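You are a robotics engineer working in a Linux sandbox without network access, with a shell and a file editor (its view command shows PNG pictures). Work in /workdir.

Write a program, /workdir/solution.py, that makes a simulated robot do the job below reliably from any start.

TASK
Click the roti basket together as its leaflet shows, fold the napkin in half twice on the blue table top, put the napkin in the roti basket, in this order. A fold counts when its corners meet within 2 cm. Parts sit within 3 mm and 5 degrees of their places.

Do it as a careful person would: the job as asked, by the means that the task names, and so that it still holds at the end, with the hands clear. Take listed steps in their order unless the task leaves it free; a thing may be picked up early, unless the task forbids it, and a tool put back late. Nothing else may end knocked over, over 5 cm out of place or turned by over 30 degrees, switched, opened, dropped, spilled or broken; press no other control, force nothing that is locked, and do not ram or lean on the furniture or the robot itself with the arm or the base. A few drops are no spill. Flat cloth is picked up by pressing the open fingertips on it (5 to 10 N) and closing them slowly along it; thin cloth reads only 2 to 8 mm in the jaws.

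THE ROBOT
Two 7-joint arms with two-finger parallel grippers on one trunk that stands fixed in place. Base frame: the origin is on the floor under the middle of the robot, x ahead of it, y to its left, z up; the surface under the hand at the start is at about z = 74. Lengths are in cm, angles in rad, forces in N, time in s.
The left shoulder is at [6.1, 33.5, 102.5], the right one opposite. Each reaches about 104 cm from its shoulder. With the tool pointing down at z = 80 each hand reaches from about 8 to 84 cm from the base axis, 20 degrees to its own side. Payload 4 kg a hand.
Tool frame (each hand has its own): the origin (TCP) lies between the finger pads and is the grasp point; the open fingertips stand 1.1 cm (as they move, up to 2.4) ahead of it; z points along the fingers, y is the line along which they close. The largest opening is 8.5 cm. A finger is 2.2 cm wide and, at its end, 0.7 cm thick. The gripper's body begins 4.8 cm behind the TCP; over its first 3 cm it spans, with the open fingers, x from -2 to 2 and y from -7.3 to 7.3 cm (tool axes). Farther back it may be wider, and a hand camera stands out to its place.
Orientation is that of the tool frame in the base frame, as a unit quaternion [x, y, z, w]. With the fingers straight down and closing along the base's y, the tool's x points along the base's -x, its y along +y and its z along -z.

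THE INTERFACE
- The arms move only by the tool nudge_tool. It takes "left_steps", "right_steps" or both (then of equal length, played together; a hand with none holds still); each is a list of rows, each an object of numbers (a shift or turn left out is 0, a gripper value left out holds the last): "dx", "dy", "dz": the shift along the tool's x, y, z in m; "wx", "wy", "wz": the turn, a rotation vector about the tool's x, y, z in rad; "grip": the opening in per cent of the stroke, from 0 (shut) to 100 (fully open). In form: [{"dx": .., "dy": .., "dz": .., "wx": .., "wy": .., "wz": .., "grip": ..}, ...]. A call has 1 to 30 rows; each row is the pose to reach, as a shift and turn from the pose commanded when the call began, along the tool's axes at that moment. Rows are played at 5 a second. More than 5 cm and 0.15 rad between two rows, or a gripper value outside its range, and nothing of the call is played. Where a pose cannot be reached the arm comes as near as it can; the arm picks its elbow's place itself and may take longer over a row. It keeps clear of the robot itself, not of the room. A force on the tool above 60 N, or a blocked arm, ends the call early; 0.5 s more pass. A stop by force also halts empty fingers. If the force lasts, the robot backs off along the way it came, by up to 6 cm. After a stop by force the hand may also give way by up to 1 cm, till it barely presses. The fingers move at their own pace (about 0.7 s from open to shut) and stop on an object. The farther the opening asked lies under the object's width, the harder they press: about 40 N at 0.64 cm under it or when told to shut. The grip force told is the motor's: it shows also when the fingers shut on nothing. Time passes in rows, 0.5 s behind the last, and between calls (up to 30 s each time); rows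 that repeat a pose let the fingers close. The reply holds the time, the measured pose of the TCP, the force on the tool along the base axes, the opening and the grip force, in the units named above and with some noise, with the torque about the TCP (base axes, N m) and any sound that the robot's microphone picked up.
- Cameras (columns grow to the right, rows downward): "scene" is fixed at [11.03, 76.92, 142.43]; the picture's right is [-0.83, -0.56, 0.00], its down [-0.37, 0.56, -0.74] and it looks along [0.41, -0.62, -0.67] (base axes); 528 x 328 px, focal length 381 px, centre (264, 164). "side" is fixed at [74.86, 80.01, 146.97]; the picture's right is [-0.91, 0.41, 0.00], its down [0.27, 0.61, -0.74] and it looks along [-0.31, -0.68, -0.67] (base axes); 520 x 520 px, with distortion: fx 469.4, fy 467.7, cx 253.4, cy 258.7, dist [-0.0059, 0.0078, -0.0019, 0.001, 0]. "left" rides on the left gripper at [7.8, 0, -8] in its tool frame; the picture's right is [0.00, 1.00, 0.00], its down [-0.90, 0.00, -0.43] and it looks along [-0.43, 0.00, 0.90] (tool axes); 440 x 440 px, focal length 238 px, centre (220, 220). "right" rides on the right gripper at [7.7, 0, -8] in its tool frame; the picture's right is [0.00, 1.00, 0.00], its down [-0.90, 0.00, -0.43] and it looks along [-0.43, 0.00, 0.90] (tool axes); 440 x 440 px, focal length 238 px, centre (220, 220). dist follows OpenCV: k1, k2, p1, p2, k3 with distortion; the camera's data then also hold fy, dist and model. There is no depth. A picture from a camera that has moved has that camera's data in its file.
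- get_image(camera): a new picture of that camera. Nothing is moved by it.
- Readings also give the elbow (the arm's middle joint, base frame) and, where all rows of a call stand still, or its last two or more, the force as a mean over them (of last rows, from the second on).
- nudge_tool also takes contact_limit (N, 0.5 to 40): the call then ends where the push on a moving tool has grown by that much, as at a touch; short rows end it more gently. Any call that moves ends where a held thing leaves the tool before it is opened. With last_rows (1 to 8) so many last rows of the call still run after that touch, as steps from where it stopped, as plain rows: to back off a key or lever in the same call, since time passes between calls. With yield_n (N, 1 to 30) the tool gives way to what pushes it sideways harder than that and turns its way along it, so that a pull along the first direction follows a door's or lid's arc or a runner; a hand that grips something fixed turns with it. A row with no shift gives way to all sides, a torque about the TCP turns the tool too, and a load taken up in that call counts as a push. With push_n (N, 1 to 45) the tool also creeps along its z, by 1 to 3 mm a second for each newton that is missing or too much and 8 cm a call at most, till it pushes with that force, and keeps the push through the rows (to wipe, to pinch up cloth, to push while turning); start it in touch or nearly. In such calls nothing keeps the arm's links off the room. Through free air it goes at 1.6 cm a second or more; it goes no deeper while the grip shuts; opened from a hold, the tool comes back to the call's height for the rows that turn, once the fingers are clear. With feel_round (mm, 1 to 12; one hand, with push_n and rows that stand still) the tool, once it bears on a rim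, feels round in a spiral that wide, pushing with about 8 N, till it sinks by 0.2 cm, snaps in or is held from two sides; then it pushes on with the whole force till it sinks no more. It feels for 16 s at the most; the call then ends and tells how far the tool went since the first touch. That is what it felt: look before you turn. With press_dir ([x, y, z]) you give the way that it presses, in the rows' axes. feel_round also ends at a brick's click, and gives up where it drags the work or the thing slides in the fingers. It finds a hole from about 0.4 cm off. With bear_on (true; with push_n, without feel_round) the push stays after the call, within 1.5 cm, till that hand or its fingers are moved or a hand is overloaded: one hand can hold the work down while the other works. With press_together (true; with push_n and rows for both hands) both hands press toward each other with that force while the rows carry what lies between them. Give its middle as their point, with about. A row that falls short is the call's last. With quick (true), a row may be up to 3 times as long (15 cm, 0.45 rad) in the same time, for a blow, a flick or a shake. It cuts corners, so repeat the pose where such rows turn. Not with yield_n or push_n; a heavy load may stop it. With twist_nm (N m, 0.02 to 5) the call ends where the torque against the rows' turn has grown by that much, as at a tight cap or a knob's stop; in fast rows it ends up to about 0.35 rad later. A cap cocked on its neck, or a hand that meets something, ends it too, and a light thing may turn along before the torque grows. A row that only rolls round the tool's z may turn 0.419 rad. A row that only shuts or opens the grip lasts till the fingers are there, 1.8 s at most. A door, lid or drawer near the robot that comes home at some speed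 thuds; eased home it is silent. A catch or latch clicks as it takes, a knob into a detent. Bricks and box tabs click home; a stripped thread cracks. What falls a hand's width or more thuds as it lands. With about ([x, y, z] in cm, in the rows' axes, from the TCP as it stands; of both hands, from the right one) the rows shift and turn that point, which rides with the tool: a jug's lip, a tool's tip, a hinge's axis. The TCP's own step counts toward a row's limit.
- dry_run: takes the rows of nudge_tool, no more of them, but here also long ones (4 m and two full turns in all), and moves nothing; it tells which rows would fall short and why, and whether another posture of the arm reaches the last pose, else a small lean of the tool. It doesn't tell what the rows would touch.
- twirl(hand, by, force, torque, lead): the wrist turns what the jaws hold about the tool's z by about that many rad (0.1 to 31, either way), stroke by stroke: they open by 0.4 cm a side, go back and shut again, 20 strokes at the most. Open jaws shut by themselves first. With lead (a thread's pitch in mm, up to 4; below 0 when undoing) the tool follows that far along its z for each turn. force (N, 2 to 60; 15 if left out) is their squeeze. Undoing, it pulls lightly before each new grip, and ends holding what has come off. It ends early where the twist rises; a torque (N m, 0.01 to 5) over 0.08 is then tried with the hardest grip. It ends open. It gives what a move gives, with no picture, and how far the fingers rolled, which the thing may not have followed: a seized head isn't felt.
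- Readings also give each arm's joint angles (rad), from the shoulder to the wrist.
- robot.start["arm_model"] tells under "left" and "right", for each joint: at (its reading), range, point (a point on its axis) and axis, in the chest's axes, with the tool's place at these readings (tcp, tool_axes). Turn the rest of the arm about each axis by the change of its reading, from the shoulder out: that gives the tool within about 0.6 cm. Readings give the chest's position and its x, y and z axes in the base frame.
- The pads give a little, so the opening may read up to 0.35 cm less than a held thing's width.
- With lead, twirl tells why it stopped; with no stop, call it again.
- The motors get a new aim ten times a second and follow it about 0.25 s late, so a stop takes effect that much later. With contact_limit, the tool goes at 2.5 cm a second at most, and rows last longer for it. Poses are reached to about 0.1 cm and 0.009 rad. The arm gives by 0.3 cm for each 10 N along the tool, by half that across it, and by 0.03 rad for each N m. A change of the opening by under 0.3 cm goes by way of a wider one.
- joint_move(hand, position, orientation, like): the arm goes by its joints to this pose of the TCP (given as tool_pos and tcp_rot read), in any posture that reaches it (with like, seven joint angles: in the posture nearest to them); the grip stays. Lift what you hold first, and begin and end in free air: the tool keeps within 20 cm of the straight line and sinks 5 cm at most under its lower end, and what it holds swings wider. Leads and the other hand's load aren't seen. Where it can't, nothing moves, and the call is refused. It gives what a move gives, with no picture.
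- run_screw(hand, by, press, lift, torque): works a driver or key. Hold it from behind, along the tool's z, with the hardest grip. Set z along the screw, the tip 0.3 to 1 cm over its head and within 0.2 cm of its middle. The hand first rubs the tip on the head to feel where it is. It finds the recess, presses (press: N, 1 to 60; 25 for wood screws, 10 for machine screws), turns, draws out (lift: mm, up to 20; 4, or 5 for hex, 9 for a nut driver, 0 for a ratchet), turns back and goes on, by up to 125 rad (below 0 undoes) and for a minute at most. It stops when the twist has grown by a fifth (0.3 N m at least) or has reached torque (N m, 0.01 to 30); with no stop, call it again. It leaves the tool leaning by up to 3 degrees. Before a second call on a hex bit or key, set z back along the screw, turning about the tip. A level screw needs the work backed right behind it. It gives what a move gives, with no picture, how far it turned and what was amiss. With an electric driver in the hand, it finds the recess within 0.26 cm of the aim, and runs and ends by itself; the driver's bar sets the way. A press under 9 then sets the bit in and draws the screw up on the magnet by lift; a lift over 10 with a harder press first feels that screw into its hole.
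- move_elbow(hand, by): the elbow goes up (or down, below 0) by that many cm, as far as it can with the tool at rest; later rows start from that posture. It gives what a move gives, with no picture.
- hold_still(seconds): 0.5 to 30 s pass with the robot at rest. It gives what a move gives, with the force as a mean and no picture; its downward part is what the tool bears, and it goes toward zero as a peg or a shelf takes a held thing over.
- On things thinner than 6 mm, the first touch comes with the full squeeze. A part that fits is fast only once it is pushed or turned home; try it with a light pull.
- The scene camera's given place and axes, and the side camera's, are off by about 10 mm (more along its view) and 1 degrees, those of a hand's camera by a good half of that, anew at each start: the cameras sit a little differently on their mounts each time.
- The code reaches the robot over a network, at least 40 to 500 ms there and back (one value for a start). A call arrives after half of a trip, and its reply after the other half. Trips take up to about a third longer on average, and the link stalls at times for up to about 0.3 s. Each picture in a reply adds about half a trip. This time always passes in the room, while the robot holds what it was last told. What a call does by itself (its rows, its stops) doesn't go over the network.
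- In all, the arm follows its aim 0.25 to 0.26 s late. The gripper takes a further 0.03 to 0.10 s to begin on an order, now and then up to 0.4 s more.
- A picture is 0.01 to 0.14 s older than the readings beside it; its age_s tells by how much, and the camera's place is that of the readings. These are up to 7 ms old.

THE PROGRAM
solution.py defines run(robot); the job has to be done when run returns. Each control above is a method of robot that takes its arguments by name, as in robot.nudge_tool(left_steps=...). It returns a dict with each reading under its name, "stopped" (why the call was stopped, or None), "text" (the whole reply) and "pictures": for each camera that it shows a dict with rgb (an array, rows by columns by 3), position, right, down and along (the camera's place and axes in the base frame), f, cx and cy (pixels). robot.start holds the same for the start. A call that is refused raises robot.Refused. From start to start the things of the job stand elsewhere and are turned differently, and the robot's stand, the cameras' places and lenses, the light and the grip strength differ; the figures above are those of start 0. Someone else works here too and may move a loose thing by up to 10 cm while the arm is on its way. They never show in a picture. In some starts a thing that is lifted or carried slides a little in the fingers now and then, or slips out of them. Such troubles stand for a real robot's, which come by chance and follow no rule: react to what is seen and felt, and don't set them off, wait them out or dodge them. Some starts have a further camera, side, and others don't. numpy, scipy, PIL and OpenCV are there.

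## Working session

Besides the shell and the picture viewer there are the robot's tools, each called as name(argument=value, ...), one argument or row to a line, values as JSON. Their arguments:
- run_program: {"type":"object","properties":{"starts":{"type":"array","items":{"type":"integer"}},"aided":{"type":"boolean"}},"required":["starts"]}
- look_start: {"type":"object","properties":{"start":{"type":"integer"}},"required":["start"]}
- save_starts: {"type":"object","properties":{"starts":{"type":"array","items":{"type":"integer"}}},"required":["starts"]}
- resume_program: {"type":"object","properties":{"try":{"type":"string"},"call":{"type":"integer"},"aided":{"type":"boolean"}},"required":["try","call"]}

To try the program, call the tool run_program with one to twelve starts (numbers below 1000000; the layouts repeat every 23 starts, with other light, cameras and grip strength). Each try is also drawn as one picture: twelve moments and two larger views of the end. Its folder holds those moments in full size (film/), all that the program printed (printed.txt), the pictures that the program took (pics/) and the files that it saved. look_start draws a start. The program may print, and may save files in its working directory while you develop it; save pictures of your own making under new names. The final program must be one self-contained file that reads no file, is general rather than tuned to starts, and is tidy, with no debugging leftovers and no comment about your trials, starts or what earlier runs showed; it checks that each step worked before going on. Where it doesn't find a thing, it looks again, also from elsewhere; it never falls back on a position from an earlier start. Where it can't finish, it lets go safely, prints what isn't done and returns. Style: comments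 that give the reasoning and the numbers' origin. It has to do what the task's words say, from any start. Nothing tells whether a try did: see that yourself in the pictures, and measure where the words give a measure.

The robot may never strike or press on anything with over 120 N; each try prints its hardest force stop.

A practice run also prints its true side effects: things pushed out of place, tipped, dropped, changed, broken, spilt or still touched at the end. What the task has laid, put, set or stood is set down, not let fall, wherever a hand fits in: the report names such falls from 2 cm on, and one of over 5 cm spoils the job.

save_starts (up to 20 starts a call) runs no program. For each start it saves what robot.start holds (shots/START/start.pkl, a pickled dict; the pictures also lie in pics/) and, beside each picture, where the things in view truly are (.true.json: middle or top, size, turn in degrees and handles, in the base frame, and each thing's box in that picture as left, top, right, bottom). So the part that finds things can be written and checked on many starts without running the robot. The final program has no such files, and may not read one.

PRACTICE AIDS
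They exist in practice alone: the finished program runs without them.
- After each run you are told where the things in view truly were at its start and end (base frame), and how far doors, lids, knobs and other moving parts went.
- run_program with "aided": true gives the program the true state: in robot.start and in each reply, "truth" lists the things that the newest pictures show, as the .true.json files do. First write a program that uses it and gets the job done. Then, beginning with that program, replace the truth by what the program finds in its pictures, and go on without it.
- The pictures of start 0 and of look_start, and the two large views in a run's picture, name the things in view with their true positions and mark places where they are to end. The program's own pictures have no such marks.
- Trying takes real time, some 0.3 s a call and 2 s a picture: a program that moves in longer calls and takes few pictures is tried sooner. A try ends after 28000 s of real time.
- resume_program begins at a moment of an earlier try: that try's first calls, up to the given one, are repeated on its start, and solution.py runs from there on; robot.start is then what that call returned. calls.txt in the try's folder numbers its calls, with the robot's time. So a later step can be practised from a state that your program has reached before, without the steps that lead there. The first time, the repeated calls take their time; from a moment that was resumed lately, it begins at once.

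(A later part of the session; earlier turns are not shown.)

run_program(
  starts=[0,2,3,4,6,7,9,10,13,16,18,19],
  aided=true,
)

```text
start 0: the program ran to its end; ended at 258 s after 117 calls; force stops 0; side effects: rb basket is still touched; picture: runs/036_start0/film.png
truly, at the start (base frame, cm): roti basket middle [57.6, -37.9, 76.2], turned -93.0 degrees; steam grid middle [49.2, 22.5, 74.8], turned 91.0 degrees; steam grid middle [48.7, 42.1, 74.8], turned 159.0 degrees; basket handle middle [68.0, 33.8, 77.2], turned -90.0 degrees; rim trim middle [43.7, -29.8, 74.6], turned -89.0 degrees; basket handle middle [68.0, 26.8, 77.2], turned -90.0 degrees; rim trim middle [74.8, -32.1, 74.6], turned -77.0 degrees; napkin middle [57.6, -2.8, 74.0], its own corners [[41.2, 12.2, 74.1], [42.6, -18.0, 74.1], [73.0, -17.3, 74.2], [71.6, 13.0, 74.1]], 100% lying open; blue table top top [70.0, -6.7, 74.0], turned -90.0 degrees; roti basket top [57.6, -37.9, 75.2], turned -93.0 degrees; roti basket leaflet middle [86.2, 4.4, 87.3], turned -90.0 degrees
truly, at the end (base frame, cm): roti basket middle [54.2, -38.1, 76.2], turned -88.0 degrees; steam grid middle [54.0, -33.4, 75.4], turned 93.0 degrees; steam grid middle [54.2, -43.3, 75.2], turned 92.0 degrees; basket handle middle [68.0, 33.8, 77.2], turned -90.0 degrees; rim trim middle [42.7, -29.9, 74.6], turned -87.0 degrees; basket handle middle [68.0, 26.8, 77.2], turned -90.0 degrees; rim trim middle [74.8, -32.1, 74.6], turned -77.0 degrees; napkin middle [57.6, -2.8, 74.0], its own corners [[41.2, 12.2, 74.1], [42.6, -18.0, 74.1], [73.0, -17.3, 74.2], [71.6, 13.0, 74.1]], 100% lying open; blue table top top [70.0, -6.7, 74.0], turned -90.0 degrees; roti basket top [54.2, -38.1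, 75.2], turned -88.0 degrees

start 2: the program ran to its end; ended at 271 s after 163 calls; force stops 0; side effects: rb trim1 is still touched; picture: runs/036_start2/film.png
truly, at the start (base frame, cm): roti basket middle [55.9, -33.5, 76.2], turned 85.0 degrees; steam grid middle [48.7, 18.9, 74.8], turned -91.0 degrees; steam grid middle [49.5, 39.0, 74.8], turned 68.0 degrees; basket handle middle [68.0, 33.8, 77.2], turned -90.0 degrees; rim trim middle [40.6, -25.5, 74.6], turned -97.0 degrees; basket handle middle [68.0, 26.8, 77.2], turned -90.0 degrees; rim trim middle [85.8, -35.1, 74.6], turned -177.0 degrees; napkin middle [56.3, 2.1, 74.1], its own corners [[39.9, 16.9, 74.9], [41.4, -13.2, 74.1], [71.7, -12.3, 74.2], [70.2, 17.9, 74.1]], 100% lying open; blue table top top [70.0, -6.7, 74.0], turned -90.0 degrees; roti basket top [55.9, -33.5, 75.2], turned 85.0 degrees
truly, at the end (base frame, cm): roti basket middle [56.1, -33.7, 76.2], turned 85.0 degrees; steam grid middle [56.6, -28.8, 75.2], turned -95.0 degrees; steam grid middle [55.6, -38.8, 75.2], turned -95.0 degrees; basket handle middle [68.0, 33.8, 77.2], turned -90.0 degrees; rim trim middle [46.0, -32.8, 78.3], turned -95.0 degrees; basket handle middle [68.0, 26.8, 77.2], turned -90.0 degrees; rim trim middle [66.0, -35.1, 80.2], turned -96.0 degrees; napkin middle [56.3, 2.1, 74.0], its own corners [[40.1, 17.1, 74.1], [41.4, -13.2, 74.1], [71.7, -12.3, 74.2], [70.0, 17.9, 74.1]], 100% lying open; blue table top top [70.0, -6.7, 74.0], turned -90.0 degrees; roti basket top [56.1, -33.7, 75.2], turned 85.0 degrees; roti basket leaflet middle [85.8, -2.8, 87.3], turned -86.0 degrees

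start 3: the program ran to its end; ended at 343 s after 157 calls; force stops 0; side effects: rb grid1 is still touched; picture: runs/036_start3/film.png
truly, at the start (base frame, cm): roti basket middle [63.3, -31.2, 76.2], turned -106.0 degrees; steam grid middle [55.1, 31.2, 74.8], turned 95.0 degrees; steam grid middle [50.6, 54.0, 74.8], turned 153.0 degrees; basket handle middle [73.0, 43.8, 77.2], turned -90.0 degrees; rim trim middle [45.1, -14.4, 74.6], turned -97.0 degrees; basket handle middle [73.0, 36.8, 77.2], turned -90.0 degrees; rim trim middle [82.1, -18.1, 74.6], turned -76.0 degrees; napkin middle [62.6, 7.2, 74.0], its own corners [[46.2, 22.2, 74.1], [47.6, -8.0, 74.1], [78.0, -7.3, 74.2], [76.6, 23.0, 74.1]], 100% lying open; blue table top top [75.0, 3.3, 74.0], turned -90.0 degrees; roti basket top [63.3, -31.2, 75.2], turned -106.0 degrees
truly, at the end (base frame, cm): roti basket middle [63.2, -31.4, 76.2], turned -107.0 degrees; steam grid middle [61.7, -36.1, 75.2], turned 74.0 degrees; steam grid middle [64.6, -27.2, 80.0], turned 73.0 degrees; basket handle middle [73.0, 43.8, 77.2], turned -90.0 degrees; rim trim middle [45.1, -14.4, 74.6], turned -97.0 degrees; basket handle middle [73.0, 36.8, 77.2], turned -90.0 degrees; rim trim middle [82.1, -18.1, 74.6], turned -76.0 degrees; napkin middle [62.6, 7.2, 74.0], its own corners [[46.2, 22.2, 74.1], [47.6, -8.0, 74.1], [78.0, -7.3, 74.2], [76.6, 23.0, 74.1]], 100% lying open; blue table top top [75.0, 3.3, 74.0], turned -90.0 degrees; roti basket top [63.2, -31.4, 75.2], turned -107.0 degrees

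start 4: the program ran to its end; ended at 258 s after 155 calls; force stops 0; side effects: rb trim0 is still touched; picture: runs/036_start4/film.png
truly, at the start (base frame, cm): roti basket middle [50.1, -39.2, 76.2], turned -90.0 degrees; steam grid middle [46.2, 17.3, 74.8], turned -70.0 degrees; steam grid middle [45.3, 33.1, 74.8], turned 93.0 degrees; basket handle middle [63.0, 28.7, 77.2], turned -90.0 degrees; rim trim middle [36.3, -37.0, 74.6], turned 87.0 degrees; basket handle middle [63.0, 21.8, 77.2], turned -90.0 degrees; rim trim middle [66.6, -32.6, 74.6], turned -75.0 degrees; napkin middle [52.6, -7.8, 74.0], its own corners [[36.3, 7.2, 74.1], [37.6, -23.1, 74.1], [68.0, -22.3, 74.2], [66.6, 7.9, 74.1]], 100% lying open; blue table top top [65.0, -11.7, 74.0], turned -90.0 degrees; roti basket top [50.1, -39.2, 75.2], turned -90.0 degrees; roti basket leaflet middle [86.1, -7.0, 87.3], turned -94.0 degrees
truly, at the end (base frame, cm): roti basket middle [50.0, -39.5, 76.2], turned -84.0 degrees; steam grid middle [50.7, -44.5, 75.2], turned -84.0 degrees; steam grid middle [49.7, -34.5, 75.2], turned 96.0 degrees; basket handle middle [63.0, 28.7, 77.2], turned -90.0 degrees; rim trim middle [60.1, -38.3, 79.5], turned 96.0 degrees; basket handle middle [63.0, 21.8, 77.2], turned -90.0 degrees; rim trim middle [66.6, -32.6, 74.6], turned -75.0 degrees; napkin middle [52.6, -7.8, 74.0], its own corners [[36.3, 7.2, 74.1], [37.6, -23.1, 74.1], [68.0, -22.3, 74.2], [66.6, 7.9, 74.1]], 100% lying open; blue table top top [65.0, -11.7, 74.0], turned -90.0 degrees; roti basket top [50.0, -39.5, 75.2], turned -84.0 degrees; roti basket leaflet middle [86.1, -7.0, 87.3], turned -94.0 degrees

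start 6: the program ran to its end; ended at 492 s after 244 calls; force stops 0; side effects: none; picture: runs/036_start6/film.png
truly, at the start (base frame, cm): roti basket middle [63.1, -21.2, 76.2], turned -89.0 degrees; steam grid middle [52.8, 29.9, 74.8], turned -79.0 degrees; steam grid middle [57.0, 48.5, 74.8], turned -105.0 degrees; basket handle middle [73.0, 43.7, 77.2], turned -90.0 degrees; rim trim middle [47.2, -29.8, 74.6], turned -109.0 degrees; basket handle middle [73.0, 36.8, 77.2], turned -90.0 degrees; rim trim middle [78.6, -22.8, 74.6], turned 103.0 degrees; napkin middle [66.8, 5.3, 74.0], its own corners [[50.6, 20.5, 74.1], [51.7, -9.7, 74.1], [82.0, -9.3, 74.2], [81.0, 20.9, 74.1]], 100% lying open; blue table top top [75.0, 3.3, 74.0], turned -90.0 degrees; roti basket top [63.1, -21.2, 75.2], turned -89.0 degrees
truly, at the end (base frame, cm): roti basket middle [58.2, -26.1, 76.2], turned -7.0 degrees; steam grid middle [63.3, -26.5, 75.2], turned -7.0 degrees; steam grid middle [53.3, -25.3, 75.4], turned 172.0 degrees; basket handle middle [47.3, -24.8, 80.0], turned 173.0 degrees; rim trim middle [56.9, -36.1, 78.3], turned -7.0 degrees; basket handle middle [69.0, -27.4, 80.0], turned 173.0 degrees; rim trim middle [59.4, -16.0, 78.3], turned 173.0 degrees; napkin middle [66.8, 5.3, 74.0], its own corners [[50.6, 20.5, 74.1], [51.7, -9.7, 74.1], [82.0, -9.3, 74.2], [81.0, 20.9, 74.1]], 100% lying open; blue table top top [75.0, 3.3, 74.0], turned -90.0 degrees; roti basket top [58.2, -26.1, 75.2], turned -7.0 degrees

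start 7: the program ran to its end; ended at 500 s after 275 calls; force stops 0; side effects: none; picture: runs/036_start7/film.png
truly, at the start (base frame, cm): roti basket middle [56.0, -37.8, 76.2], turned -85.0 degrees; steam grid middle [48.1, 22.2, 74.8], turned -60.0 degrees; steam grid middle [48.1, 43.8, 74.8], turned 41.0 degrees; basket handle middle [68.0, 33.8, 77.2], turned -90.0 degrees; rim trim middle [39.8, -30.0, 74.6], turned -91.0 degrees; basket handle middle [68.0, 26.8, 77.2], turned -90.0 degrees; rim trim middle [87.3, -27.1, 74.6], turned -20.0 degrees; napkin middle [54.3, -5.6, 74.0], its own corners [[39.2, 10.7, 74.1], [38.1, -19.5, 74.1], [68.4, -21.2, 74.2], [69.5, 9.0, 74.1]], 100% lying open; blue table top top [70.0, -6.7, 74.0], turned -90.0 degrees; roti basket top [56.0, -37.8, 75.2], turned -85.0 degrees
truly, at the end (base frame, cm): roti basket middle [55.4, -34.7, 76.2], turned -6.0 degrees; steam grid middle [60.6, -35.2, 75.2], turned -7.0 degrees; steam grid middle [50.4, -34.0, 75.2], turned 174.0 degrees; basket handle middle [44.6, -33.5, 80.0], turned 174.0 degrees; rim trim middle [54.3, -44.7, 78.3], turned -6.0 degrees; basket handle middle [66.2, -35.8, 80.0], turned 174.0 degrees; rim trim middle [56.5, -24.6, 78.3], turned 174.0 degrees; napkin middle [54.3, -5.6, 74.0], its own corners [[39.2, 10.7, 74.1], [38.1, -19.5, 74.1], [68.4, -21.2, 74.2], [69.5, 9.0, 74.1]], 100% lying open; blue table top top [70.0, -6.7, 74.0], turned -90.0 degrees; roti basket top [55.4, -34.7, 75.2], turned -6.0 degrees

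start 9: the program ran to its end; ended at 434 s after 258 calls; force stops 0; side effects: rb handle1 is still touched; picture: runs/036_start9/film.png
truly, at the start (base frame, cm): roti basket middle [65.6, -40.2, 76.2], turned -69.0 degrees; steam grid middle [55.5, 14.2, 74.8], turned -90.0 degrees; steam grid middle [56.9, 32.6, 74.8], turned -33.0 degrees; basket handle middle [73.0, 28.8, 77.2], turned -90.0 degrees; rim trim middle [45.9, -37.3, 74.6], turned -79.0 degrees; basket handle middle [73.0, 21.8, 77.2], turned -90.0 degrees; rim trim middle [81.3, -12.4, 74.6], turned 81.0 degrees; napkin middle [62.6, -7.8, 74.0], its own corners [[46.3, 7.2, 74.1], [47.6, -23.0, 74.1], [78.0, -22.3, 74.2], [76.6, 8.0, 74.1]], 100% lying open; blue table top top [75.0, -11.7, 74.0], turned -90.0 degrees; roti basket top [65.6, -40.2, 75.2], turned -69.0 degrees
truly, at the end (base frame, cm): roti basket middle [60.1, -36.3, 76.2], turned -7.0 degrees; steam grid middle [65.2, -37.1, 75.2], turned -8.0 degrees; steam grid middle [55.1, -35.7, 75.2], turned -7.0 degrees; basket handle middle [73.0, 28.8, 77.2], turned -90.0 degrees; rim trim middle [58.9, -46.4, 78.3], turned -7.0 degrees; basket handle middle [71.3, -36.3, 81.1], turned 172.0 degrees; rim trim middle [61.4, -26.2, 78.3], turned 173.0 degrees; napkin middle [62.6, -7.8, 74.0], its own corners [[46.2, 7.2, 74.1], [47.6, -23.0, 74.1], [78.0, -22.3, 74.2], [76.6, 8.0, 74.1]], 100% lying open; blue table top top [75.0, -11.7, 74.0], turned -90.0 degrees; roti basket top [60.1, -36.3, 75.2], turned -7.0 degrees; roti basket leaflet middle [97.2, -14.0, 87.3], turned -93.0 degrees

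start 10: the program ran to its end; ended at 85 s after 34 calls; force stops 0; side effects: none; picture: runs/036_start10/film.png
truly, at the start (base frame, cm): roti basket middle [48.5, -32.1, 76.2], turned 89.0 degrees; steam grid middle [37.8, 23.8, 74.8], turned 72.0 degrees; steam grid middle [41.8, 43.4, 74.8], turned -140.0 degrees; basket handle middle [58.0, 33.8, 77.2], turned -90.0 degrees; rim trim middle [29.6, -37.1, 74.6], turned 109.0 degrees; basket handle middle [58.0, 26.8, 77.2], turned -90.0 degrees; rim trim middle [64.4, -38.9, 74.6], turned 78.0 degrees; napkin middle [47.6, -2.8, 74.0], its own corners [[31.2, 12.2, 74.1], [32.6, -18.0, 74.1], [63.0, -17.3, 74.2], [61.6, 13.0, 74.1]], 100% lying open; blue table top top [60.0, -6.7, 74.0], turned -90.0 degrees; roti basket top [48.5, -32.1, 75.2], turned 89.0 degrees; roti basket leaflet middle [76.1, -2.8, 87.3], turned -90.0 degrees
truly, at the end (base frame, cm): roti basket middle [48.5, -32.1, 76.2], turned 89.0 degrees; steam grid middle [37.8, 23.8, 74.8], turned 72.0 degrees; steam grid middle [41.8, 43.4, 74.8], turned -140.0 degrees; basket handle middle [58.0, 33.8, 77.2], turned -90.0 degrees; rim trim middle [29.6, -37.1, 74.6], turned 109.0 degrees; basket handle middle [58.0, 26.8, 77.2], turned -90.0 degrees; rim trim middle [64.4, -38.9, 74.6], turned 78.0 degrees; napkin middle [47.6, -2.8, 74.0], its own corners [[31.2, 12.2, 74.1], [32.6, -18.0, 74.1], [63.0, -17.3, 74.2], [61.6, 13.0, 74.1]], 100% lying open; blue table top top [60.0, -6.7, 74.0], turned -90.0 degrees; roti basket top [48.5, -32.1, 75.2], turned 89.0 degrees

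start 13: the program ran to its end; ended at 284 s after 127 calls; force stops 0; side effects: rb grid1 is still touched; picture: runs/036_start13/film.png
truly, at the start (base frame, cm): roti basket middle [61.6, -43.2, 76.2], turned -90.0 degrees; steam grid middle [53.5, 12.7, 74.8], turned 65.0 degrees; steam grid middle [59.5, 35.1, 74.8], turned -88.0 degrees; basket handle middle [73.0, 23.8, 77.2], turned -90.0 degrees; rim trim middle [44.2, -43.7, 74.6], turned -81.0 degrees; basket handle middle [73.0, 16.8, 77.2], turned -90.0 degrees; rim trim middle [85.9, -35.1, 74.6], turned -85.0 degrees; napkin middle [62.6, -12.8, 74.0], its own corners [[46.3, 2.2, 74.1], [47.6, -28.0, 74.1], [78.0, -27.3, 74.2], [76.6, 3.0, 74.1]], 100% lying open; blue table top top [75.0, -16.7, 74.0], turned -90.0 degrees; roti basket top [61.6, -43.2, 75.2], turned -90.0 degrees
truly, at the end (base frame, cm): roti basket middle [61.6, -43.3, 76.2], turned -90.0 degrees; steam grid middle [61.7, -48.3, 75.2], turned 91.0 degrees; steam grid middle [61.7, -38.9, 79.9], turned -89.0 degrees; basket handle middle [73.0, 23.8, 77.2], turned -90.0 degrees; rim trim middle [44.2, -43.7, 74.6], turned -81.0 degrees; basket handle middle [73.0, 16.8, 77.2], turned -90.0 degrees; rim trim middle [85.9, -35.1, 74.6], turned -85.0 degrees; napkin middle [62.6, -12.8, 74.0], its own corners [[46.3, 2.2, 74.1], [47.6, -28.0, 74.1], [78.0, -27.3, 74.2], [76.6, 3.0, 74.1]], 100% lying open; blue table top top [75.0, -16.7, 74.0], turned -90.0 degrees; roti basket top [61.6, -43.3, 75.2], turned -90.0 degrees

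start 16: the program ran to its end; ended at 482 s after 259 calls; force stops 0; side effects: none; picture: runs/036_start16/film.png
truly, at the start (base frame, cm): roti basket middle [56.0, -35.2, 76.2], turned -90.0 degrees; steam grid middle [49.5, 22.1, 74.8], turned -84.0 degrees; steam grid middle [51.3, 41.0, 74.8], turned -135.0 degrees; basket handle middle [68.0, 33.8, 77.2], turned -90.0 degrees; rim trim middle [42.8, -43.3, 74.6], turned 87.0 degrees; basket handle middle [68.0, 26.8, 77.2], turned -90.0 degrees; rim trim middle [85.1, -36.2, 74.6], turned -23.0 degrees; napkin middle [54.3, -2.8, 74.0], its own corners [[40.0, 14.2, 74.1], [37.5, -15.9, 74.1], [67.6, -19.1, 74.2], [70.2, 11.0, 74.1]], 100% lying open; blue table top top [70.0, -6.7, 74.0], turned -90.0 degrees; roti basket top [56.0, -35.2, 75.2], turned -90.0 degrees
truly, at the end (base frame, cm): roti basket middle [55.7, -33.2, 76.2], turned -6.0 degrees; steam grid middle [50.6, -32.5, 75.2], turned -5.0 degrees; steam grid middle [60.7, -33.7, 75.2], turned -5.0 degrees; basket handle middle [44.9, -32.1, 80.0], turned 174.0 degrees; rim trim middle [54.8, -43.3, 78.3], turned 174.0 degrees; basket handle middle [66.6, -34.2, 80.0], turned 174.0 degrees; rim trim middle [56.7, -23.1, 78.3], turned -5.0 degrees; napkin middle [54.3, -2.8, 74.0], its own corners [[40.0, 14.2, 74.1], [37.5, -15.9, 74.1], [67.6, -19.1, 74.2], [70.2, 11.0, 74.1]], 100% lying open; blue table top top [70.0, -6.7, 74.0], turned -90.0 degrees; roti basket top [55.7, -33.2, 75.2], turned -6.0 degrees

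start 18: the program ran to its end; ended at 383 s after 224 calls; force stops 0; side effects: rb handle1 is still touched; picture: runs/036_start18/film.png
truly, at the start (base frame, cm): roti basket middle [49.6, -45.3, 76.2], turned -8.0 degrees; steam grid middle [56.3, 13.6, 74.8], turned 91.0 degrees; steam grid middle [38.7, 33.2, 74.8], turned -67.0 degrees; basket handle middle [58.0, 28.7, 77.2], turned -90.0 degrees; rim trim middle [31.9, -39.0, 74.6], turned 79.0 degrees; basket handle middle [58.0, 21.8, 77.2], turned -90.0 degrees; rim trim middle [69.2, -44.2, 74.6], turned -96.0 degrees; napkin middle [47.6, -7.8, 74.0], its own corners [[31.3, 7.2, 74.1], [32.6, -23.1, 74.1], [63.0, -22.3, 74.2], [61.6, 7.9, 74.1]], 100% lying open; blue table top top [60.0, -11.7, 74.0], turned -90.0 degrees; roti basket top [49.6, -45.3, 75.2], turned -8.0 degrees; roti basket leaflet middle [80.6, -5.7, 87.3], turned -87.0 degrees
truly, at the end (base frame, cm): roti basket middle [53.7, -37.3, 76.2], turned -7.0 degrees; steam grid middle [58.6, -37.8, 75.4], turned -8.0 degrees; steam grid middle [48.8, -36.6, 75.2], turned -7.0 degrees; basket handle middle [58.0, 28.7, 77.2], turned -90.0 degrees; rim trim middle [55.0, -27.2, 78.3], turned 173.0 degrees; basket handle middle [43.1, -36.1, 82.3], turned -7.0 degrees; rim trim middle [52.5, -47.3, 78.3], turned -7.0 degrees; napkin middle [47.6, -7.8, 74.0], its own corners [[31.3, 7.2, 74.1], [32.6, -23.1, 74.1], [63.0, -22.3, 74.2], [61.6, 7.9, 74.1]], 100% lying open; blue table top top [60.0, -11.7, 74.0], turned -90.0 degrees; roti basket top [53.7, -37.3, 75.2], turned -7.0 degrees

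start 19: the program ran to its end; ended at 220 s after 124 calls; force stops 0; side effects: rb grid1 is still touched; picture: runs/036_start19/film.png
truly, at the start (base frame, cm): roti basket middle [57.4, -40.6, 76.2], turned -91.0 degrees; steam grid middle [47.0, 16.4, 74.8], turned -97.0 degrees; steam grid middle [53.0, 35.0, 74.8], turned 16.0 degrees; basket handle middle [68.0, 28.7, 77.2], turned -90.0 degrees; rim trim middle [42.7, -36.6, 74.6], turned -90.0 degrees; basket handle middle [68.0, 21.8, 77.2], turned -90.0 degrees; rim trim middle [58.7, -25.5, 74.6], turned -7.0 degrees; napkin middle [57.6, -7.8, 74.0], its own corners [[41.3, 7.2, 74.1], [42.6, -23.1, 74.1], [73.0, -22.3, 74.2], [71.6, 7.9, 74.1]], 100% lying open; blue table top top [70.0, -11.7, 74.0], turned -90.0 degrees; roti basket top [57.4, -40.6, 75.2], turned -91.0 degrees; roti basket leaflet middle [85.8, -3.3, 87.3], turned -96.0 degrees
truly, at the end (base frame, cm): roti basket middle [57.4, -40.8, 76.2], turned -91.0 degrees; steam grid middle [57.3, -45.9, 75.2], turned -91.0 degrees; steam grid middle [57.4, -36.4, 79.9], turned 88.0 degrees; basket handle middle [68.0, 28.7, 77.2], turned -90.0 degrees; rim trim middle [42.7, -36.6, 74.6], turned -90.0 degrees; basket handle middle [68.0, 21.8, 77.2], turned -90.0 degrees; rim trim middle [58.7, -25.5, 74.6], turned -7.0 degrees; napkin middle [57.6, -7.8, 74.0], its own corners [[41.3, 7.2, 74.1], [42.6, -23.1, 74.1], [73.0, -22.3, 74.2], [71.6, 7.9, 74.1]], 100% lying open; blue table top top [70.0, -11.7, 74.0], turned -90.0 degrees; roti basket top [57.4, -40.8, 75.2], turned -91.0 degrees; roti basket leaflet middle [85.8, -3.3, 87.3], turned -96.0 degrees
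```

```bash
cd /workdir; cat > L <<'E'
#!/bin/sh
r=$1; shift
for s in "$@"; do echo "#### $s"; sed 's/np.float64//g; s/stopped in row/S/; s/ \[\]$//' runs/${r}_start$s/log.txt | grep -v '^  File\|^    [a-z~^]\|^Trace' | cut -c1-${W:-170}; done
E
chmod +x L; ./L 036 6 | head -120; ./L 036 10
```

```text
#### 6
   003 sight napkin [(0.74, [67.7, 4.1], 0), (0.52, [100.7, -5.5], 87)]
mount left [ 0.47 -0.04 -0.37 -0.06  0.03  0.08] 45.9
mount right [-0.57  0.45 -0.81 -0.36  0.1   0.21] 70.2
   014 sight leaflet [(0.99, [86.7, 1.3], 87)]
   014 sight basket [(1.56, [63.3, -21.2], 91)]
   014 sight napkin [(0.76, [67.2, 4.9], 0)]
   014 sight holder
   014 sight grid
   014 sight trim [(2.0, [47.3, -29.7], 71), (1.88, [78.7, -22.8], 103)]
   015 sight leaflet [(1.0, [85.7, 1.8], 87), (0.59, [51.5, 0.3], 93), (0.58, [88.4, 22.2], 6)]
   015 sight basket
   015 sight napkin [(0.95, [66.8, 5.4], 0)]
   015 sight holder [(0.83, [72.9, 40.8], 3)]
   015 sight grid [(1.23, [52.7, 30.0], 12), (1.2, [56.9, 48.5], 166)]
   015 sight trim
E 40.5 -58.0 leaf [(array([85.66,  1.75, 74.  ]), (87.0))] {'name': 'roti basket leaflet', 'centre': [95.7, 1.4, 87.3], 'size': [42.0, 19.3, 26.5], 'yaw': -93.0, 'tilt': 
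== grid   left  t 89 cost  1.65 at [52.7 30. ]   12 lean x  0 y  0 cam   12->  90 to [48.5 16.  75. ]   90 STOP
   016 refine grid sup 1.00 moved 0.02 err [-0.07  0.08  0.03] 0.5 tilt 0.0/0
   017 refine grid sup 0.98 moved 0.02 err [-0.09  0.07  0.02] 0.6 tilt 0.0/0
   018 pick grid sup 0.96 moved 0.15 err [-0.11  0.03 -0.09] -0.4 tilt 0.0/0
   grip 0.41 34.5
== grid   right t 124 cost  0.10 at [48.5 16. ]   90 lean x  0 y  0 cam   90->   1 to [ 63.4 -26.3  75.2]    1 
   019 refine grid sup 0.95 moved 0.04 err [-0.02 -0.16  0.07] -0.2 tilt 0.0/1
   020 refine grid sup 0.95 moved 0.03 err [-0.04 -0.16  0.06] -0.2 tilt 0.0/1
   021 pick grid sup 0.93 moved 0.18 err [-0.04 -0.14  0.06] -0.1 tilt 0.1/1
   grip 0.4 35.2
   022 held [0.95, 0.95, 0.86, 0.81, 0.96, 0.95] change [-0.01  0.02  0.   -0.41  0.05 -0.01] err [ 0.14 -0.02  0.03] 0.1 tilt 0.6/1
   023 refine basket sup 0.91 moved 0.09 err [-0.05  0.13  0.07] 0.4 tilt 0.0/0
RES grid OK short -0.04->-0.04 F [-0.1, -0.9, -0.1] true [ 0.11 -0.05  0.1 ] 1 tilt 0
== grid   left  t 162 cost  1.96 at [56.9 48.5]  -14 lean x  0 y  0 cam  -14-> -90 to [48.5 16.  75. ]  -90 STOP
   025 refine grid sup 1.00 moved 0.02 err [-0.08 -0.01  0.03] 0.5 tilt 0.0/0
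   026 refine grid sup 0.99 moved 0.05 err [-0.13 -0.03  0.03] 0.6 tilt 0.0/0
   027 pick grid sup 0.97 moved 0.09 err [-0.14 -0.03 -0.07] 0.5 tilt 0.0/0
   grip 0.39 34.8
== grid   right t 193 cost  0.10 at [48.5 16. ]  -90 lean x  0 y  0 cam   90->   1 to [ 63.1 -16.1  75.2] -179 
   028 refine grid sup 0.96 moved 0.04 err [0.05 0.16 0.07] -0.1 tilt 0.0/1
   029 refine grid sup 0.96 moved 0.03 err [0.04 0.18 0.05] -0.1 tilt 0.0/1
   030 pick grid sup 0.95 moved 0.20 err [-0.06  0.18  0.05] -0.1 tilt 0.1/1
   grip 0.38 35.0
   031 held [0.82, 0.82, 0.61, 0.67, 0.82, 0.82] change [ 0.01 -0.02  0.    0.26  0.05 -0.02] err [-0.12  0.02  0.08] 0.5 tilt 0.4/1
   032 refine basket sup 0.61 moved 0.23 err [0.18 0.15 0.09] -0.5 tilt 0.1/0
    ! r 229.9 [ 63.11 -16.32  78.14] F [-0.2, -0.5, 0.3] S 5 (right hand):  by as much as was asked; the commanded pose now lies on th
RES grid NO short 0.18->0.18 F [-0.2, -0.5, 0.3] true [ 0.09 -0.15  0.2 ] 0 tilt 2
   034 held [0.85, 0.85, 0.76, 0.65, 0.85, 0.84] change [-0.01  0.02 -0.01  0.74  0.15 -0.03] err [-0.19  0.06  0.05] 0.3 tilt 0.6/1
   035 refine basket sup 0.76 moved 0.05 err [0.19 0.18 0.13] -0.6 tilt 0.1/0
    ! r 245.7 [ 63.1  -16.31  78.14] F [-0.6, 0.7, -0.1] S 6 (right hand):  by as much as was asked; the commanded pose now lies on th
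RES grid NO short 0.16->0.16 F [-0.6, 0.7, -0.1] true [ 0.09 -0.15  0.2 ] -1 tilt 1
   037 held [0.85, 0.85, 0.73, 0.68, 0.85, 0.85] change [-0.    0.    0.    0.51  0.13  0.01] err [-0.09  0.03 -0.  ] 0.3 tilt 0.6/1
   038 refine basket sup 0.83 moved 0.04 err [0.13 0.17 0.14] -0.9 tilt 0.2/0
    ! r 261.4 [ 63.18 -16.39  78.12] F [1.0, 0.3, 0.1] S 6 (right hand):  by as much as was asked; the commanded pose now lies on th
RES grid OK short 0.05->0.05 F [1.0, 0.3, 0.1] true [ 0.19 -0.15  0.2 ] -1 tilt 2
== trim   right t 265 cost  3.94 at [ 78.7 -22.8]  103 lean x  5 y 22 cam  107->  30 to [ 70.5 -40.   75.3]   30 STOP
   040 refine trim sup 0.85 moved 0.01 err [-0.06 -0.07  0.05] 0.4 tilt 0.0/0
   041 refine trim sup 0.82 moved 0.02 err [-0.07 -0.07  0.06] 0.4 tilt 0.0/0
   grip 1.19 38.5
== trim   right t 296 cost  0.02 at [ 47.3 -29.7]   71 lean x -0 y  0 cam   71->  90 to [ 53.2 -21.5  79.1]   90 
   043 refine trim sup 1.00 moved 0.01 err [-0.08  0.1   0.04] -0.6 tilt 0.0/0
   044 refine trim sup 1.00 moved 0.05 err [-0.06  0.14  0.06] -0.5 tilt 0.0/0
   045 pick trim sup 1.00 moved 0.06 err [-0.03  0.1  -0.03] -0.3 tilt 0.0/0
   grip 1.2 39.2
   046 held [0.99, 0.99, 0.99, 0.73, 0.74, 0.99] change [ 0.01 -0.   -0.02 -0.    0.3  -0.05] err [-0.02  0.1  -0.05] 0.0 tilt 0.1/0
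   047 refine basket sup 0.69 moved 0.14 err [0.   0.12 0.14] -0.1 tilt 0.2/0
    ! r 322.6 [ 53.04 -21.38  80.32] F [-2.2, 0.3, 7.8]  ['heard: snap']
RES trim OK short -0.10->-0.24 F [0.8, 0.5, -0.6] true [ 0.02 -0.07  0.  ] 0 tilt 0
== trim   right t 327 cost  2.14 at [ 70.5 -40. ]   30 lean x 17 y 10 cam   30->  91 to [ 73.4 -21.1  79.1]   91 
   049 refine trim sup 1.00 moved 0.00 err [ 0.06 -0.08  0.05] -0.1 tilt 0.0/0
   050 refine trim sup 1.00 moved 0.03 err [ 0.05 -0.1   0.05] -0.2 tilt 0.0/0
   051 pick trim sup 0.69 moved 0.07 err [ 0.1  -0.09 -0.05] -0.4 tilt 0.0/0
   grip 1.18 38.4
   052 held [0.69, 0.69, 0.4, 0.43, 0.68, 0.69] change [ 0.02  0.01  0.   -0.    0.26 -0.15] err [ 0.04 -0.08 -0.07] -0.3 tilt 0.4/0
   053 refine basket sup 0.60 moved 0.07 err [0.06 0.05 0.15] -0.3 tilt 0.2/0
    ! r 356.1 [ 73.29 -22.    80.59] F [-2.7, -0.4, 8.6]  ['heard: snap']
RES trim OK short -0.04->-0.18 F [0.3, -0.2, 1.0] true [0.08 0.07 0.  ] 0 tilt 0
   055 refine basket sup 0.68 moved 0.05 err [0.04 0.16 0.14] -0.2 tilt 0.1/0
   056 refine basket sup 0.54 moved 0.04 err [0.02 0.19 0.13] -0.2 tilt 0.1/0
   057 refine basket sup 0.83 moved 0.04 err [ 0.14 -0.06  0.09] 0.3 tilt 0.1/0
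== handle left  t 389 cost  2.07 at [73.  37.3]    3 lean x 13 y 35 cam   -6->-105 to [ 69.4 -27.3  82.1]  -97 
   058 refine handle sup 0.70 moved 0.48 err [-0.16  0.02 -0.01] 0.2 tilt 0.0/0
   059 refine handle sup 0.74 moved 0.04 err [-0.16  0.07 -0.  ] -0.1 tilt 0.0/0
   060 pick handle sup 0.78 moved 0.03 err [-0.18  0.05 -0.11] -0.0 tilt 0.9/1
   grip 0.96 38.6
   061 held [0.85, 0.85, 0.71, 0.83, 0.86, 0.84] change [ 0.02 -0.01  0.02 -1.86  0.2  -0.29] err [-0.01 -0.04 -0.05] 0.2 tilt 1.1/1
   062 refine basket sup 1.00 moved 0.29 err [-0.14 -0.03  0.09] 0.4 tilt 0.1/0
    ! l 422.6 [ 68.37 -26.78  84.06] F [0.0, -0.4, 0.3] S 9 (left hand):  by as much as was asked; the commanded pose now lies on the
RES handle NO short 0.91->0.91 F [0.0, -0.4, 0.3] true [-0.09  0.11  1.1 ] 0 tilt 0
   064 held [0.91, 0.9, 0.82, 0.87, 0.91, 0.91] change [-0.   -0.01  0.01  0.62  0.07  0.19] err [-0.05 -0.04 -0.07] 0.5 tilt 0.6/0
   065 refine basket sup 0.78 moved 0.09 err [-0.13 -0.01  0.09] 0.3 tilt 0.1/0
    ! l 432.1 [ 68.48 -26.79  83.95] F [-0.1, 0.0, 0.0] S 10 (left hand):  by as much as was asked; the commanded pose now lies on th
RES handle NO short 0.76->0.76 F [-0.1, 0.0, 0.0] true [-0.07  0.01  1.  ] 0 tilt 0
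   067 held [0.87, 0.87, 0.88, 0.87, 0.87, 0.9] change [ 0.01 -0.    0.   -1.02  0.04 -0.12] err [-0.04  0.   -0.02] 0.3 tilt 1.4/1
   068 refine basket sup 1.00 moved 0.05 err [-0.18 -0.01  0.09] 0.3 tilt 0.1/0
    ! l 444.6 [ 68.41 -26.77  83.  ] F [-1.4, 1.7, 7.4]  ['heard: snap']
RES handle OK short 0.02->-0.11 F [0.3, 1.4, 1.9] true [-0.07  0.01  0.  ] 0 tilt 0
== handle left  t 449 cost  0.72 at [72.7 44.2]    3 lean x 15 y  1 cam    3-> -97 to [ 47.3 -24.7  82.1]  -97 
   070 refine handle sup 0.69 moved 0.51 err [-0.11  0.09 -0.  ] 0.1 tilt 0.0/0
   071 refine handle sup 0.84 moved 0.03 err [-0.14  0.11  0.  ] 0.1 tilt 0.0/0
   072 pick handle sup 0.93 moved 0.20 err [-0.16  0.1  -0.09] 0.2 tilt 2.6/3
   grip 0.95 38.6
   073 held [0.96, 0.95, 0.93, 0.93, 0.94, 0.97] change [ 0.01  0.01  0.06 -0.79 -0.3  -0.17] err [-0.1   0.05 -0.01] -0.1 tilt 3.9/4
   074 refine basket sup 0.66 moved 0.13 err [-0.2   0.02  0.09] 0.1 tilt 0.1/0
    ! l 482.0 [ 47.33 -24.28  83.29] F [-2.0, 2.5, 9.2]  ['heard: snap']
RES handle OK short 0.00->-0.12 F [0.4, 0.6, 2.4] true [-0.03 -0.02  0.  ] 0 tilt 0
DONE 491.4
#### 10
   003 sight napkin [(1.0, [47.3, -3.6], 3), (0.6, [80.6, -8.7], 3)]
mount left [-0.3   0.21  1.12  0.52 -0.32 -0.48] 42.7
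mount right [ 0.2  -0.38 -0.83 -0.21 -0.43 -0.04] 67.0
   014 sight leaflet [(1.0, [66.2, -2.7], 90)]
   014 sight basket [(1.4, [48.5, -32.1], 89)]
   014 sight napkin [(1.0, [47.6, -2.7], 3)]
   014 sight holder
   014 sight grid
   014 sight trim [(1.99, [64.4, -38.8], 78), (1.94, [29.5, -37.1], 109)]
    ! l 85.1 [ 27.28  46.21 106.02] F [-0.9, 0.1, -0.6] S 1 (right hand): the arm was blocked (upper arm on something outside); the c
                              ~~~~~~~~~~~~~~~~^^
<run_path>.Trouble: the left hand did not get there: S 1 (right hand): the arm was blocked (upper arm on something outside); the commanded pose is now the measured one
```

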